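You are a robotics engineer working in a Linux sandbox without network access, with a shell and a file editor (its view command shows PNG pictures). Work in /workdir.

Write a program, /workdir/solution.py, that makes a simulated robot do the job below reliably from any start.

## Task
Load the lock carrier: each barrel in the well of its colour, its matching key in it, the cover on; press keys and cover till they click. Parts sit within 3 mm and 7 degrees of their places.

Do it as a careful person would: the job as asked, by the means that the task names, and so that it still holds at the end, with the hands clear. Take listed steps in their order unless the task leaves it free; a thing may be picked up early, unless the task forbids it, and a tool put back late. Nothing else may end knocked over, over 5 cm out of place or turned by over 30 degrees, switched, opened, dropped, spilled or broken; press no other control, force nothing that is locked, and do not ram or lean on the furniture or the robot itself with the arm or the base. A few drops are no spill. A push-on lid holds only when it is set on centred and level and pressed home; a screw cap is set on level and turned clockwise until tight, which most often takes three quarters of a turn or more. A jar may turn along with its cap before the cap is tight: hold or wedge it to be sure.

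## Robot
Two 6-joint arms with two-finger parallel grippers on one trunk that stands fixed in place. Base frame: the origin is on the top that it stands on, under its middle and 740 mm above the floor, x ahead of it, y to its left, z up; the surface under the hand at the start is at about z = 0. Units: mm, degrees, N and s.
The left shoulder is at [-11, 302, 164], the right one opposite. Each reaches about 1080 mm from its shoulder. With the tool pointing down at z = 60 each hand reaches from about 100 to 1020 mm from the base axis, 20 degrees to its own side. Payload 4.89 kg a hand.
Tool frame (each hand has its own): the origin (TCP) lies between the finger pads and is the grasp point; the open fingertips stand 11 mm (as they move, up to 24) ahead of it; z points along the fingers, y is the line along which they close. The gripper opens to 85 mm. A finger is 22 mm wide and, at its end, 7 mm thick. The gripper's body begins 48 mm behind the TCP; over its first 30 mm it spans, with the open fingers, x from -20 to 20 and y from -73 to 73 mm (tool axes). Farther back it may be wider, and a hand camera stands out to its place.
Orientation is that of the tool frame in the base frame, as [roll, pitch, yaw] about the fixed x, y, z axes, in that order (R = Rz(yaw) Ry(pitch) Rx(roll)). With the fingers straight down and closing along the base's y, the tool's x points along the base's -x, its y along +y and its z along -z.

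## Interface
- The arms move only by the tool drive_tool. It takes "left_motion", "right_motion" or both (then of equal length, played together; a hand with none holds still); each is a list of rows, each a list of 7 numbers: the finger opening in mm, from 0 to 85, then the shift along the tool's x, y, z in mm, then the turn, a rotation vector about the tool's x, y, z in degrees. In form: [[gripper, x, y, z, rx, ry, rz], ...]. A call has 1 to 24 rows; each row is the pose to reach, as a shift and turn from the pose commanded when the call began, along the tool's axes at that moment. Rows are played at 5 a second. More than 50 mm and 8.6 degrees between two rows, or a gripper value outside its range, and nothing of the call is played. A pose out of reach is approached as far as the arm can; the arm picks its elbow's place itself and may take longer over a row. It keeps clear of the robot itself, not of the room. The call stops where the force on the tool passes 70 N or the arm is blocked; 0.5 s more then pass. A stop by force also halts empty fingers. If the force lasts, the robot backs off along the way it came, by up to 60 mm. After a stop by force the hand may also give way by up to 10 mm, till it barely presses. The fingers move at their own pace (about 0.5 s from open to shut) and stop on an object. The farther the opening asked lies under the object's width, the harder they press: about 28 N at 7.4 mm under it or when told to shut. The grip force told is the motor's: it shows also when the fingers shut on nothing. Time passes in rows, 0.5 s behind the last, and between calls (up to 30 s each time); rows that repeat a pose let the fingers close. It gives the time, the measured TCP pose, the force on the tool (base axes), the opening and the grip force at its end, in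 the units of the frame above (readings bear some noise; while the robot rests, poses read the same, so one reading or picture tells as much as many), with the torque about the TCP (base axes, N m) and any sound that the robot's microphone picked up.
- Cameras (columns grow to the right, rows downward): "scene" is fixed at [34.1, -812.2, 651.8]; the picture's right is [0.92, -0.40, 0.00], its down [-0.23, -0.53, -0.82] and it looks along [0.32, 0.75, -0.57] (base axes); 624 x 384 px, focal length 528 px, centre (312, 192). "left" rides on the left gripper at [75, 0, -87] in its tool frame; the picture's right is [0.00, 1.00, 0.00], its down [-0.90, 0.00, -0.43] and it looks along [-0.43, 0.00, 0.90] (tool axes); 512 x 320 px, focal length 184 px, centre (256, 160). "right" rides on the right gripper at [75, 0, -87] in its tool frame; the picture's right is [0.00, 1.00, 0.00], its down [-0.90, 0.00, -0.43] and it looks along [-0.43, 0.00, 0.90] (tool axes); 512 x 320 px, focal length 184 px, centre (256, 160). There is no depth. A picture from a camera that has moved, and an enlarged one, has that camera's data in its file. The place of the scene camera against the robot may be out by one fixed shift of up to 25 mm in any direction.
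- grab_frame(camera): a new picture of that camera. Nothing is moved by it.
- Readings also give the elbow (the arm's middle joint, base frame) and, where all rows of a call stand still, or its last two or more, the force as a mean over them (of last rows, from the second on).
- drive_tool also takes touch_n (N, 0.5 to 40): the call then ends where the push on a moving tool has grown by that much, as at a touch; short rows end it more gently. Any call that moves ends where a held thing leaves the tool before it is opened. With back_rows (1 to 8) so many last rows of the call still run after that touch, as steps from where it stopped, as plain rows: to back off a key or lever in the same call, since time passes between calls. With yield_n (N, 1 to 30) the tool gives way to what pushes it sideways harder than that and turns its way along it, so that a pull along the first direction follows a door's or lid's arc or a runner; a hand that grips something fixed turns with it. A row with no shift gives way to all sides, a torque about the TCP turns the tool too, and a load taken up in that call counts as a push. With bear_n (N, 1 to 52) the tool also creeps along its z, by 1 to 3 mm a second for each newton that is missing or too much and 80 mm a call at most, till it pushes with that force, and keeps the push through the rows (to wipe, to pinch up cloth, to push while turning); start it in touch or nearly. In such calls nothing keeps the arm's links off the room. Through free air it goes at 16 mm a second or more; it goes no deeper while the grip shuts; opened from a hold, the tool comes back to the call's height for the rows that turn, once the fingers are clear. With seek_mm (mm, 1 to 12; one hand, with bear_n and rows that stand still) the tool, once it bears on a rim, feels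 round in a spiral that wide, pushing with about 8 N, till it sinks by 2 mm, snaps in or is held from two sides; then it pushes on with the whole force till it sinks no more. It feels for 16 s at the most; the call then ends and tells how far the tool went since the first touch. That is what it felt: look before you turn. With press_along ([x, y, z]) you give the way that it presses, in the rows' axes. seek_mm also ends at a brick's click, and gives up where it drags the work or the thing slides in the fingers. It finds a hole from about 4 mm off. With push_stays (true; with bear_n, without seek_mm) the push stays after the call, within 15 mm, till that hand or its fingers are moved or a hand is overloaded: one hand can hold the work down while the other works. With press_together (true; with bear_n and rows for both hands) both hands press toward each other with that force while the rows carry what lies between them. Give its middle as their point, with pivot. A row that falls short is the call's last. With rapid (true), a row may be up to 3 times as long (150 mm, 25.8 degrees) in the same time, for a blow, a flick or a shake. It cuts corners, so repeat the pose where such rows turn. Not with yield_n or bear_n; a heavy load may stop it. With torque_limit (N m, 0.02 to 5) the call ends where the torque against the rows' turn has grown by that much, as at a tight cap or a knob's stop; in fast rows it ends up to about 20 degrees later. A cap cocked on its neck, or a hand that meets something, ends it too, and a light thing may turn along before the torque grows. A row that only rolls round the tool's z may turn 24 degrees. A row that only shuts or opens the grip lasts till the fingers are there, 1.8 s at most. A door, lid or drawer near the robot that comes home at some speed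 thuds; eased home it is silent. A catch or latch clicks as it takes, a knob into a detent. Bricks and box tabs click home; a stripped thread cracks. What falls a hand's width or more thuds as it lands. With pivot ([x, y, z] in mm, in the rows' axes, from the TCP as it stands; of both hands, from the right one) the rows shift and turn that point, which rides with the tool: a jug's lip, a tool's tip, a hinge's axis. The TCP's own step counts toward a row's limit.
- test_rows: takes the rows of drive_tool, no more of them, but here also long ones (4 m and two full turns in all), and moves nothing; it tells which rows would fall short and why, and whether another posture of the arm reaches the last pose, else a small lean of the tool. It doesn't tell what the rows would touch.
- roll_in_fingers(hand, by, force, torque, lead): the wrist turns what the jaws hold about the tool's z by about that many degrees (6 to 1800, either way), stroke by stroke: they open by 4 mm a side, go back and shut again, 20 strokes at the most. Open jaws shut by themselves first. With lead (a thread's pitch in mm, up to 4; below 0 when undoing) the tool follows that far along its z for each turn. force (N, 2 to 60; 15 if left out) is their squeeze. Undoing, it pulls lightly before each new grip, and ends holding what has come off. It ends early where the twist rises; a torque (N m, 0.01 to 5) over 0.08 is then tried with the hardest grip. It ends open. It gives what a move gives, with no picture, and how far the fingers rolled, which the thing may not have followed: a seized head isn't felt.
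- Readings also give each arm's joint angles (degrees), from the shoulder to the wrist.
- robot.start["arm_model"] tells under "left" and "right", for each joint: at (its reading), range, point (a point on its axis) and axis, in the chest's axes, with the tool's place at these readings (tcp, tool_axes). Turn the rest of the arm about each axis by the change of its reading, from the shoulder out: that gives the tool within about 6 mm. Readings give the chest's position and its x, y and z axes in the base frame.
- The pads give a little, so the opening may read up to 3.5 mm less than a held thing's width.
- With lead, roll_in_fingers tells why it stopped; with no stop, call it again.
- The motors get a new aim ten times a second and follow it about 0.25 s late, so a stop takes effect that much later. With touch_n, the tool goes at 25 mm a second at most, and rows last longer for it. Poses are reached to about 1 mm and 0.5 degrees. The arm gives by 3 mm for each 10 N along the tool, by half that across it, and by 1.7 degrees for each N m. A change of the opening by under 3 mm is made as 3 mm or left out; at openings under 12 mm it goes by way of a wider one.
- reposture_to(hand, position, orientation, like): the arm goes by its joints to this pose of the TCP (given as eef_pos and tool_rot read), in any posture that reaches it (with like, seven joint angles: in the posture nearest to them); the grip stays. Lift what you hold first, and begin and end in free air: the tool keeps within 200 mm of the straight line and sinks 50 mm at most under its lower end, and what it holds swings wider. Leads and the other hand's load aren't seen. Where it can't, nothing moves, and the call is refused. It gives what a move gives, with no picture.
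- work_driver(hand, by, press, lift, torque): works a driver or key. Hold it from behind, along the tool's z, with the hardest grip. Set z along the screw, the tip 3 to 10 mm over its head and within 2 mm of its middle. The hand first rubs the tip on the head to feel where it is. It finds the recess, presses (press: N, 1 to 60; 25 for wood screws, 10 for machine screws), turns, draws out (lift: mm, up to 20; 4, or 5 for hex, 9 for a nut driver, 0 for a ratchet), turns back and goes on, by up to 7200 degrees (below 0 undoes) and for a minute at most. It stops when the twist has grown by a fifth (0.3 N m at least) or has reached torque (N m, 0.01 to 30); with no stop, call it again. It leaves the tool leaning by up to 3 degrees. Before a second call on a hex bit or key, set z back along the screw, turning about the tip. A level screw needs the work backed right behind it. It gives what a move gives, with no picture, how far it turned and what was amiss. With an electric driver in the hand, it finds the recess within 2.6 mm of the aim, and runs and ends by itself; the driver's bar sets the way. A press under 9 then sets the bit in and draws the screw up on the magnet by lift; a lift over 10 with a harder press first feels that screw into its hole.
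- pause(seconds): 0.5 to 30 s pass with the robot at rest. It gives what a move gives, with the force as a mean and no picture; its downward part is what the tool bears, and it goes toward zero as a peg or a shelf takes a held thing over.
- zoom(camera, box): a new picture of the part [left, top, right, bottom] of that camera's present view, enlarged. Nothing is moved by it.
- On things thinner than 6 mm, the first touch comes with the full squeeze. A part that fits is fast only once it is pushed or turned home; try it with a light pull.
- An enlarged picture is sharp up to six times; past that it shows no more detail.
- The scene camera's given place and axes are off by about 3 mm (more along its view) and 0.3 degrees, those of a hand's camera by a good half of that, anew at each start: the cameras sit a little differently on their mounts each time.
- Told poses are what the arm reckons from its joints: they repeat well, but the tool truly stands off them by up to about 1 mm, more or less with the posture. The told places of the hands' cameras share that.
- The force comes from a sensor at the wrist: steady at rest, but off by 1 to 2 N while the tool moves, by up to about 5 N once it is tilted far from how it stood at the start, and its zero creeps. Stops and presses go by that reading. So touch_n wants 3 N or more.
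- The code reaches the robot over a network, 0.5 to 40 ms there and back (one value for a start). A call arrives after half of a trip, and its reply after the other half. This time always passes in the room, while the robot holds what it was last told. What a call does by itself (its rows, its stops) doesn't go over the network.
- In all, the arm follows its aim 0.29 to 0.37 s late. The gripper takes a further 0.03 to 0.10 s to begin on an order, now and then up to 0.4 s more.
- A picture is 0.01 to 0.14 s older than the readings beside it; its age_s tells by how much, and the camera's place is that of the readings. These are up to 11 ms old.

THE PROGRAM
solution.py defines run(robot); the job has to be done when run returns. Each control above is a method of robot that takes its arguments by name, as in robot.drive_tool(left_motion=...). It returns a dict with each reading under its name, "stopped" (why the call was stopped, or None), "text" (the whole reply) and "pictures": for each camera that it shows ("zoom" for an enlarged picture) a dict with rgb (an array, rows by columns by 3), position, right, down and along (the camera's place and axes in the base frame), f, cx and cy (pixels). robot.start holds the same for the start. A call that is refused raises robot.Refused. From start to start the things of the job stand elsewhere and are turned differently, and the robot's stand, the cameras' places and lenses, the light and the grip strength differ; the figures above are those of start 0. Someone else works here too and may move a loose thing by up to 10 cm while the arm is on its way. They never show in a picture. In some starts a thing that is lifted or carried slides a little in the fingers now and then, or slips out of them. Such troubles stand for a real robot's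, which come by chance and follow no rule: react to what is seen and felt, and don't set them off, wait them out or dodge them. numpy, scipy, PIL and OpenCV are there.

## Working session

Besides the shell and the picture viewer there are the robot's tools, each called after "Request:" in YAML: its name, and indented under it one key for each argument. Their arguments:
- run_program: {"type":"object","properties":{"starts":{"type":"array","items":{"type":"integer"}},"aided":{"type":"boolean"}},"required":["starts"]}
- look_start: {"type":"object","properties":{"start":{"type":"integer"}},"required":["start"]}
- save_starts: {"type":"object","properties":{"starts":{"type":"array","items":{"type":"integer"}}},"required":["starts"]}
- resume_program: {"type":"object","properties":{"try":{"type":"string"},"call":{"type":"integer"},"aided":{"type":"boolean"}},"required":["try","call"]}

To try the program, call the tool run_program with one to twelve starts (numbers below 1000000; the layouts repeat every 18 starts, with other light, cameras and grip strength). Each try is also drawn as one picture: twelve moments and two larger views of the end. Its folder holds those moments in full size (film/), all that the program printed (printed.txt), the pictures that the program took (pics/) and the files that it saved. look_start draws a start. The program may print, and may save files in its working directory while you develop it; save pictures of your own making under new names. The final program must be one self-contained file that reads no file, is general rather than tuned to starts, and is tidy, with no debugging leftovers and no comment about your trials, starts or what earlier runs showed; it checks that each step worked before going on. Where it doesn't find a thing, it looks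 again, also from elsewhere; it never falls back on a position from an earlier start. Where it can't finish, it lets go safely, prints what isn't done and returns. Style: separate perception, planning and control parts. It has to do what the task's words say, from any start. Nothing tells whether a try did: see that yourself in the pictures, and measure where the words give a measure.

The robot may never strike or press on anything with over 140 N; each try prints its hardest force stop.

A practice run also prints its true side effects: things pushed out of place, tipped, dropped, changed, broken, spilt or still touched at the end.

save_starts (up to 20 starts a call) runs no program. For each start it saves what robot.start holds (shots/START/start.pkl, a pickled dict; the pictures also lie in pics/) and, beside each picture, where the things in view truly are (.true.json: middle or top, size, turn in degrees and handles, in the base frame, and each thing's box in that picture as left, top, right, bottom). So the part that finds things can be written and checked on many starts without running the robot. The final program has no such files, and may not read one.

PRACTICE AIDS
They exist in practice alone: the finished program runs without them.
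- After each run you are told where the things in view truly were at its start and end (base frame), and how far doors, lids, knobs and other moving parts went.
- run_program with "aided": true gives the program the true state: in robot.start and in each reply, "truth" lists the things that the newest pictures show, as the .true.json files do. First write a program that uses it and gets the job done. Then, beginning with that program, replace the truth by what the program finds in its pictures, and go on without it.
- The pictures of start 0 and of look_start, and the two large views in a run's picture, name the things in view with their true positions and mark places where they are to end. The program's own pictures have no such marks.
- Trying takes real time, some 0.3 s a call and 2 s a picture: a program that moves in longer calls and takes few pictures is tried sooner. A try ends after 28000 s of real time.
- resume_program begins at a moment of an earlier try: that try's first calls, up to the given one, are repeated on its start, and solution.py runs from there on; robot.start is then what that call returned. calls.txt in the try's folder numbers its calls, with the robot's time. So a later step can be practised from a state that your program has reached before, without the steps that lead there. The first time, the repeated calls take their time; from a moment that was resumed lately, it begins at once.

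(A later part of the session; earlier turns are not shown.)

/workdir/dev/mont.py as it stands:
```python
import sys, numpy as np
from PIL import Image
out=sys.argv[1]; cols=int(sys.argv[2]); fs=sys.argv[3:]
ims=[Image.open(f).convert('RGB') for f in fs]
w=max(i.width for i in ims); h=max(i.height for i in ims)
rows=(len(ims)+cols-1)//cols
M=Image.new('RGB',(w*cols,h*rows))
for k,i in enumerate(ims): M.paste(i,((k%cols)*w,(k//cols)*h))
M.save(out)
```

Request:
run_program:
  starts: [38,41,43,47,50,52,53]
  aided: true

```text
start 38: the program ran to its end; ended at 31 s after 52 calls; force stops 0; side effects: none; picture: runs/013_start38/film.png
truly, at the start (base frame, mm): lock carrier middle [243.0, -145.0, 17.0], turned 169.0 degrees; red lock barrel middle [348.0, 160.0, 30.0], turned 39.0 degrees; blue lock barrel middle [227.0, 159.0, 30.0], turned 109.0 degrees; green lock barrel middle [371.0, -8.0, 21.0], turned 177.0 degrees; yellow lock barrel middle [467.0, 163.0, 16.0], turned -83.0 degrees; purple lock barrel middle [221.0, 79.0, 30.0], turned 34.0 degrees; white lock barrel middle [435.0, 23.0, 21.0], turned -22.0 degrees; red door key middle [326.0, -339.0, 32.0], turned -89.0 degrees; blue door key middle [270.0, -340.0, 32.0], turned -89.0 degrees; green door key middle [215.0, -385.0, 32.0], turned -89.0 degrees; yellow door key middle [327.0, -383.0, 32.0], turned -89.0 degrees; purple door key middle [214.0, -341.0, 32.0], turned -89.0 degrees; white door key middle [271.0, -384.0, 32.0], turned -89.0 degrees; clear carrier cover middle [310.0, 227.0, 56.0], turned 5.0 degrees; lock carrier leaflet middle [587.0, -93.0, 133.0], turned -95.0 degrees; barrel board middle [316.0, 169.0, 5.0], turned -85.0 degrees
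truly, at the end (base frame, mm): lock carrier middle [243.0, -145.0, 17.0], turned 169.0 degrees; red lock barrel middle [348.0, 160.0, 30.0], turned 39.0 degrees; blue lock barrel middle [227.0, 159.0, 30.0], turned 109.0 degrees; green lock barrel middle [371.0, -8.0, 21.0], turned 177.0 degrees; yellow lock barrel middle [467.0, 163.0, 16.0], turned -83.0 degrees; purple lock barrel middle [221.0, 79.0, 30.0], turned 34.0 degrees; white lock barrel middle [435.0, 23.0, 21.0], turned -22.0 degrees; red door key middle [326.0, -339.0, 32.0], turned -89.0 degrees; yellow door key middle [327.0, -383.0, 32.0], turned -89.0 degrees; clear carrier cover middle [310.0, 227.0, 56.0], turned 5.0 degrees; key board middle [270.0, -362.0, 15.0], turned -89.0 degrees; barrel board middle [316.0, 169.0, 5.0], turned -85.0 degrees; lock carrier leaflet middle [587.0, -93.0, 133.0], turned -95.0 degrees
truly, parts that move: comb binder lever turns from 0 (shut) to 72 (open) degrees: -0 at the start, -0 to -0 on the way, -0 at the end; heavy stapler lever turns from 0 (shut) to 72 (open) degrees: -0 at the start, -0 to -0 on the way, -0 at the end

start 41: the program ran to its end; ended at 32 s after 52 calls; force stops 0; side effects: none; picture: runs/013_start41/film.png
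truly, at the start (base frame, mm): lock carrier middle [276.0, 36.0, 17.0], turned -164.0 degrees; red lock barrel middle [322.0, 222.0, 30.0], turned 136.0 degrees; blue lock barrel middle [265.0, 114.0, 7.0], turned 11.0 degrees; green lock barrel middle [161.0, 229.0, 30.0], turned 99.0 degrees; yellow lock barrel middle [229.0, 225.0, 30.0], turned 58.0 degrees; purple lock barrel middle [122.0, 158.0, 7.0], turned -101.0 degrees; white lock barrel middle [380.0, 211.0, 30.0], turned 158.0 degrees; red door key middle [308.0, -235.0, 32.0], turned -88.0 degrees; blue door key middle [252.0, -237.0, 32.0], turned -88.0 degrees; green door key middle [198.0, -283.0, 32.0], turned -88.0 degrees; yellow door key middle [310.0, -279.0, 32.0], turned -88.0 degrees; purple door key middle [196.0, -239.0, 32.0], turned -88.0 degrees; white door key middle [254.0, -281.0, 32.0], turned -88.0 degrees; clear carrier cover middle [382.0, 311.0, 37.0], turned 169.0 degrees; lock carrier leaflet middle [557.0, -33.0, 133.0], turned -92.0 degrees; staple strip middle [790.0, 99.0, 148.0], turned 90.0 degrees
truly, at the end (base frame, mm): lock carrier middle [276.0, 36.0, 17.0], turned -164.0 degrees; red lock barrel middle [322.0, 222.0, 30.0], turned 136.0 degrees; blue lock barrel middle [265.0, 114.0, 7.0], turned 11.0 degrees; green lock barrel middle [161.0, 229.0, 30.0], turned 99.0 degrees; yellow lock barrel middle [229.0, 225.0, 30.0], turned 58.0 degrees; purple lock barrel middle [122.0, 158.0, 7.0], turned -101.0 degrees; white lock barrel middle [380.0, 211.0, 30.0], turned 158.0 degrees; red door key middle [308.0, -235.0, 32.0], turned -88.0 degrees; blue door key middle [252.0, -237.0, 32.0], turned -88.0 degrees; green door key middle [198.0, -283.0, 32.0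], turned -88.0 degrees; yellow door key middle [310.0, -279.0, 32.0], turned -88.0 degrees; purple door key middle [196.0, -239.0, 32.0], turned -88.0 degrees; white door key middle [254.0, -281.0, 32.0], turned -88.0 degrees; clear carrier cover middle [382.0, 311.0, 37.0], turned 169.0 degrees; barrel board middle [271.0, 233.0, 5.0], turned -90.0 degrees; seal press lever middle [765.0, 420.0, 335.0], turned to -0.0 degrees (shut 0.0, open 72.0)
truly, parts that move: comb binder lever turns from 0 (shut) to 72 (open) degrees: -0 at the start, -0 to -0 on the way, -0 at the end; seal press lever turns from 0 (shut) to 72 (open) degrees: -0 at the start, -0 to -0 on the way, -0 at the end

start 43: the program ran to its end; ended at 32 s after 53 calls; force stops 0; side effects: none; picture: runs/013_start43/film.png
truly, at the start (base frame, mm): lock carrier middle [289.0, -143.0, 17.0], turned 169.0 degrees; blue lock barrel middle [459.0, 27.0, 7.0], turned 71.0 degrees; green lock barrel middle [270.0, 94.0, 30.0], turned -117.0 degrees; yellow lock barrel middle [364.0, -8.0, 21.0], turned 8.0 degrees; purple lock barrel middle [410.0, 99.0, 30.0], turned -1.0 degrees; white lock barrel middle [276.0, 15.0, 7.0], turned 7.0 degrees; red door key middle [383.0, -279.0, 32.0], turned -68.0 degrees; blue door key middle [331.0, -300.0, 32.0], turned -68.0 degrees; green door key middle [295.0, -361.0, 32.0], turned -68.0 degrees; yellow door key middle [399.0, -320.0, 32.0], turned -68.0 degrees; purple door key middle [279.0, -320.0, 32.0], turned -68.0 degrees; white door key middle [347.0, -341.0, 32.0], turned -68.0 degrees; clear carrier cover middle [328.0, 196.0, 37.0], turned -12.0 degrees; lock carrier leaflet middle [588.0, -170.0, 133.0],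 turned -91.0 degrees; barrel board middle [306.0, 139.0, 5.0], turned -91.0 degrees; key board middle [339.0, -320.0, 15.0], turned -68.0 degrees
truly, at the end (base frame, mm): lock carrier middle [289.0, -143.0, 17.0], turned 169.0 degrees; red lock barrel middle [200.0, 58.0, 30.0], turned 128.0 degrees; blue lock barrel middle [459.0, 27.0, 7.0], turned 71.0 degrees; green lock barrel middle [270.0, 94.0, 30.0], turned -117.0 degrees; yellow lock barrel middle [364.0, -8.0, 21.0], turned 8.0 degrees; purple lock barrel middle [410.0, 99.0, 30.0], turned -1.0 degrees; white lock barrel middle [276.0, 15.0, 7.0], turned 7.0 degrees; red door key middle [383.0, -279.0, 32.0], turned -68.0 degrees; blue door key middle [331.0, -300.0, 32.0], turned -68.0 degrees; green door key middle [295.0, -361.0, 32.0], turned -68.0 degrees; yellow door key middle [399.0, -320.0, 32.0], turned -68.0 degrees; purple door key middle [279.0, -320.0, 32.0], turned -68.0 degrees; white door key middle [347.0, -341.0, 32.0], turned -68.0 degrees; clear carrier cover middle [328.0, 196.0, 37.0], turned -12.0 degrees; key board middle [339.0, -320.0, 15.0], turned -68.0 degrees; lock carrier leaflet middle [588.0, -170.0, 133.0], turned -91.0 degrees

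start 47: the program ran to its end; ended at 31 s after 52 calls; force stops 0; side effects: none; picture: runs/013_start47/film.png
truly, at the start (base frame, mm): lock carrier middle [272.0, -95.0, 17.0], turned -29.0 degrees; blue lock barrel middle [282.0, 37.0, 21.0], turned -118.0 degrees; green lock barrel middle [154.0, 172.0, 30.0], turned -81.0 degrees; yellow lock barrel middle [363.0, 42.0, 21.0], turned -85.0 degrees; white lock barrel middle [369.0, 206.0, 30.0], turned -38.0 degrees; clear carrier cover middle [168.0, 276.0, 37.0], turned -176.0 degrees; staple strip middle [780.0, 150.0, 240.0], turned 90.0 degrees; heavy stapler lever middle [761.0, 150.0, 370.0], turned to -0.0 degrees (shut 0.0, open 72.0); staple strip middle [790.0, 49.0, 148.0], turned 90.0 degrees; staple strip middle [790.0, 29.0, 148.0], turned 90.0 degrees; heavy stapler middle [880.0, 150.0, 190.0], turned 90.0 degrees; lock carrier leaflet middle [557.0, -91.0, 133.0], turned -87.0 degrees; binding comb middle [759.0, -150.0, 150.0], turned 90.0 degrees; seal press lever middle [765.0, 370.0, 335.0], turned to -0.0 degrees (shut 0.0, open 72.0); comb binder lever middle [770.0, -580.0, 382.0], turned to -0.0 degrees (shut 0.0, open 72.0); binding comb middle [786.0, -150.0, 150.0], turned 90.0 degrees
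truly, at the end (base frame, mm): lock carrier middle [272.0, -95.0, 17.0], turned -29.0 degrees; red lock barrel middle [198.0, 158.0, 30.0], turned -159.0 degrees; blue lock barrel middle [282.0, 37.0, 21.0], turned -118.0 degrees; green lock barrel middle [154.0, 172.0, 30.0], turned -81.0 degrees; yellow lock barrel middle [359.0, 41.0, 21.0], turned -84.0 degrees; purple lock barrel middle [185.0, 110.0, 30.0], turned -98.0 degrees; white lock barrel middle [369.0, 206.0, 30.0], turned -38.0 degrees; red door key middle [321.0, -263.0, 32.0], turned -79.0 degrees; blue door key middle [266.0, -273.0, 32.0], turned -79.0 degrees; yellow door key middle [329.0, -306.0, 32.0], turned -79.0 degrees; purple door key middle [211.0, -284.0, 32.0], turned -79.0 degrees; white door key middle [274.0, -316.0, 32.0], turned -79.0 degrees; clear carrier cover middle [168.0, 276.0, 37.0], turned -176.0 degrees; seal press lever middle [765.0, 370.0, 335.0], turned to -0.0 degrees (shut 0.0, open 72.0); lock carrier leaflet middle [525.0, -102.0, 133.0], turned -81.0 degrees; key board middle [270.0, -295.0, 15.0], turned -79.0 degrees
truly, parts that move: heavy stapler lever turns from 0 (shut) to 72 (open) degrees: -0 at the start, -0 to -0 on the way, -0 at the end; seal press lever turns from 0 (shut) to 72 (open) degrees: -0 at the start, -0 to -0 on the way, -0 at the end; comb binder lever turns from 0 (shut) to 72 (open) degrees: -0 at the start, -0 to -0 on the way, -0 at the end; comb binder closing lever turns from 0 (shut) to 60 (open) degrees: -0 at the start, -0 to -0 on the way, -0 at the end; eyelet press lever turns from 0 (shut) to 72 (open) degrees: -0 at the start, -0 to -0 on the way, -0 at the end

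start 50: the program ran to its end; ended at 31 s after 52 calls; force stops 0; side effects: none; picture: runs/013_start50/film.png
truly, at the start (base frame, mm): lock carrier middle [277.0, -119.0, 17.0], turned -134.0 degrees; red lock barrel middle [436.0, -13.0, 21.0], turned 55.0 degrees; blue lock barrel middle [166.0, 149.0, 7.0], turned -94.0 degrees; green lock barrel middle [242.0, 65.0, 30.0], turned -135.0 degrees; yellow lock barrel middle [345.0, 28.0, 21.0], turned -85.0 degrees; purple lock barrel middle [165.0, 83.0, 7.0], turned -85.0 degrees; white lock barrel middle [424.0, 105.0, 30.0], turned -95.0 degrees; red door key middle [333.0, -340.0, 32.0], turned -102.0 degrees; blue door key middle [279.0, -328.0, 32.0], turned -102.0 degrees; yellow door key middle [324.0, -383.0, 32.0], turned -102.0 degrees; purple door key middle [224.0, -316.0, 32.0], turned -102.0 degrees; white door key middle [269.0, -371.0, 32.0], turned -102.0 degrees; clear carrier cover middle [339.0, 228.0, 37.0], turned -163.0 degrees; lock carrier leaflet middle [584.0, 14.0, 133.0], turned -90.0 degrees; heavy stapler lever middle [811.0, 100.0, 370.0], turned to -0.0 degrees (shut 0.0, open 72.0); staple strip middle [840.0, -21.0, 148.0], turned 90.0 degrees
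truly, at the end (base frame, mm): lock carrier middle [277.0, -119.0, 17.0], turned -134.0 degrees; red lock barrel middle [436.0, -13.0, 21.0], turned 55.0 degrees; blue lock barrel middle [166.0, 149.0, 7.0], turned -94.0 degrees; green lock barrel middle [242.0, 65.0, 30.0], turned -135.0 degrees; yellow lock barrel middle [345.0, 28.0, 21.0], turned -85.0 degrees; purple lock barrel middle [165.0, 83.0, 7.0], turned -85.0 degrees; white lock barrel middle [424.0, 105.0, 30.0], turned -95.0 degrees; red door key middle [333.0, -340.0, 32.0], turned -102.0 degrees; blue door key middle [279.0, -328.0, 32.0], turned -102.0 degrees; green door key middle [214.0, -359.0, 32.0], turned -102.0 degrees; purple door key middle [224.0, -316.0, 32.0], turned -102.0 degrees; white door key middle [269.0, -371.0, 32.0], turned -102.0 degrees; clear carrier cover middle [339.0, 228.0, 37.0], turned -163.0 degrees; barrel board middle [320.0, 140.0, 5.0], turned -90.0 degrees; key board middle [274.0, -350.0, 15.0], turned -102.0 degrees; seal press lever middle [815.0, 320.0, 335.0], turned to -0.0 degrees (shut 0.0, open 72.0)
truly, parts that move: heavy stapler lever turns from 0 (shut) to 72 (open) degrees: -0 at the start, -0 to -0 on the way, -0 at the end; seal press lever turns from 0 (shut) to 72 (open) degrees: -0 at the start, -0 to -0 on the way, -0 at the end

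start 52: the program ran to its end; ended at 30 s after 52 calls; force stops 0; side effects: none; picture: runs/013_start52/film.png
truly, at the start (base frame, mm): lock carrier middle [246.0, -102.0, 17.0], turned 136.0 degrees; red lock barrel middle [294.0, 110.0, 30.0], turned -100.0 degrees; blue lock barrel middle [386.0, 17.0, 7.0], turned -40.0 degrees; green lock barrel middle [394.0, 82.0, 30.0], turned -63.0 degrees; yellow lock barrel middle [272.0, 153.0, 30.0], turned 87.0 degrees; purple lock barrel middle [174.0, 142.0, 7.0], turned -90.0 degrees; white lock barrel middle [221.0, 75.0, 30.0], turned -147.0 degrees; red door key middle [333.0, -291.0, 32.0], turned -64.0 degrees; blue door key middle [282.0, -315.0, 32.0], turned -64.0 degrees; green door key middle [251.0, -379.0, 32.0], turned -64.0 degrees; yellow door key middle [352.0, -331.0, 32.0], turned -64.0 degrees; purple door key middle [232.0, -340.0, 32.0], turned -64.0 degrees; white door key middle [301.0, -355.0, 32.0], turned -64.0 degrees; clear carrier cover middle [304.0, 216.0, 37.0], turned 6.0 degrees; lock carrier leaflet middle [576.0, -196.0, 133.0], turned -90.0 degrees; barrel board middle [320.0, 140.0, 5.0], turned -90.0 degrees
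truly, at the end (base frame, mm): lock carrier middle [246.0, -102.0, 17.0], turned 136.0 degrees; red lock barrel middle [294.0, 110.0, 30.0], turned -100.0 degrees; blue lock barrel middle [386.0, 17.0, 7.0], turned -40.0 degrees; green lock barrel middle [394.0, 82.0, 30.0], turned -63.0 degrees; yellow lock barrel middle [272.0, 153.0, 30.0], turned 87.0 degrees; purple lock barrel middle [174.0, 142.0, 7.0], turned -90.0 degrees; white lock barrel middle [221.0, 75.0, 30.0], turned -147.0 degrees; red door key middle [333.0, -291.0, 32.0], turned -64.0 degrees; blue door key middle [282.0, -315.0, 32.0], turned -64.0 degrees; green door key middle [251.0, -379.0, 32.0], turned -64.0 degrees; yellow door key middle [352.0, -331.0, 32.0], turned -64.0 degrees; purple door key middle [232.0, -340.0, 32.0], turned -64.0 degrees; white door key middle [301.0, -355.0, 32.0], turned -64.0 degrees; clear carrier cover middle [304.0, 216.0, 37.0], turned 6.0 degrees; barrel board middle [320.0, 140.0, 5.0], turned -90.0 degrees; key board middle [292.0, -335.0, 15.0], turned -64.0 degrees

start 53: the program ran to its end; ended at 28 s after 52 calls; force stops 0; side effects: none; picture: runs/013_start53/film.png
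truly, at the start (base frame, mm): lock carrier middle [247.0, -103.0, 17.0], turned 5.0 degrees; red lock barrel middle [244.0, 146.0, 30.0], turned -8.0 degrees; blue lock barrel middle [435.0, 80.0, 30.0], turned -57.0 degrees; green lock barrel middle [327.0, -5.0, 21.0], turned -110.0 degrees; yellow lock barrel middle [159.0, 182.0, 7.0], turned -51.0 degrees; purple lock barrel middle [231.0, 18.0, 7.0], turned 20.0 degrees; white lock barrel middle [362.0, 62.0, 30.0], turned -150.0 degrees; red door key middle [362.0, -324.0, 32.0], turned -103.0 degrees; blue door key middle [307.0, -312.0, 32.0], turned -103.0 degrees; green door key middle [243.0, -343.0, 32.0], turned -103.0 degrees; yellow door key middle [352.0, -367.0, 32.0], turned -103.0 degrees; purple door key middle [253.0, -300.0, 32.0], turned -103.0 degrees; white door key middle [298.0, -355.0, 32.0], turned -103.0 degrees; clear carrier cover middle [407.0, 212.0, 37.0], turned 175.0 degrees; heavy stapler lever middle [811.0, 100.0, 370.0], turned to -0.0 degrees (shut 0.0, open 72.0); staple strip middle [830.0, 100.0, 240.0], turned 90.0 degrees
truly, at the end (base frame, mm): lock carrier middle [247.0, -103.0, 17.0], turned 5.0 degrees; red lock barrel middle [244.0, 146.0, 30.0], turned -8.0 degrees; blue lock barrel middle [435.0, 80.0, 30.0], turned -57.0 degrees; green lock barrel middle [327.0, -5.0, 21.0], turned -110.0 degrees; yellow lock barrel middle [159.0, 182.0, 7.0], turned -51.0 degrees; purple lock barrel middle [231.0, 18.0, 7.0], turned 20.0 degrees; white lock barrel middle [362.0, 62.0, 30.0], turned -150.0 degrees; red door key middle [362.0, -324.0, 32.0], turned -103.0 degrees; blue door key middle [307.0, -312.0, 32.0], turned -103.0 degrees; green door key middle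 [243.0, -343.0, 32.0], turned -103.0 degrees; purple door key middle [253.0, -300.0, 32.0], turned -103.0 degrees; clear carrier cover middle [407.0, 212.0, 37.0], turned 175.0 degrees; barrel board middle [320.0, 140.0, 5.0], turned -90.0 degrees; key board middle [303.0, -333.0, 15.0], turned -103.0 degrees; lock carrier leaflet middle [561.0, -214.0, 133.0], turned -100.0 degrees; eyelet press middle [885.0, 540.0, 191.0], turned 90.0 degrees
truly, parts that move: heavy stapler lever turns from 0 (shut) to 72 (open) degrees: -0 at the start, -0 to -0 on the way, -0 at the end
```

```bash
cd /workdir; ls runs | tail -8; ls runs/013_start43/pics | grep png | tr '\n' ' '; python dev/mont.py pics/m2.png 4 $(ls runs/013_start43/pics/*.png | grep -v 000_ | sed -n '2,3p;6,14p;19,21p;24p;26p')
```

```text
012_start36
013_start38
013_start41
013_start43
013_start47
013_start50
013_start52
013_start53
000_left.png 000_right.png 000_scene.png 005_left.png 006_zoom.png 007_zoom.png 008_zoom.png 011_left.png 012_zoom.png 013_zoom.png 014_zoom.png 016_zoom.png 017_zoom.png 018_zoom.png 019_zoom.png 020_zoom.png 021_zoom.png 024_zoom.png 028_zoom.png 031_zoom.png 038_right.png 039_zoom.png 040_zoom.png 041_zoom.png 042_zoom.png 043_zoom.png 044_zoom.png 045_zoom.png 046_zoom.png 050_zoom.png 053_zoom.png 058_zoom.png 
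```

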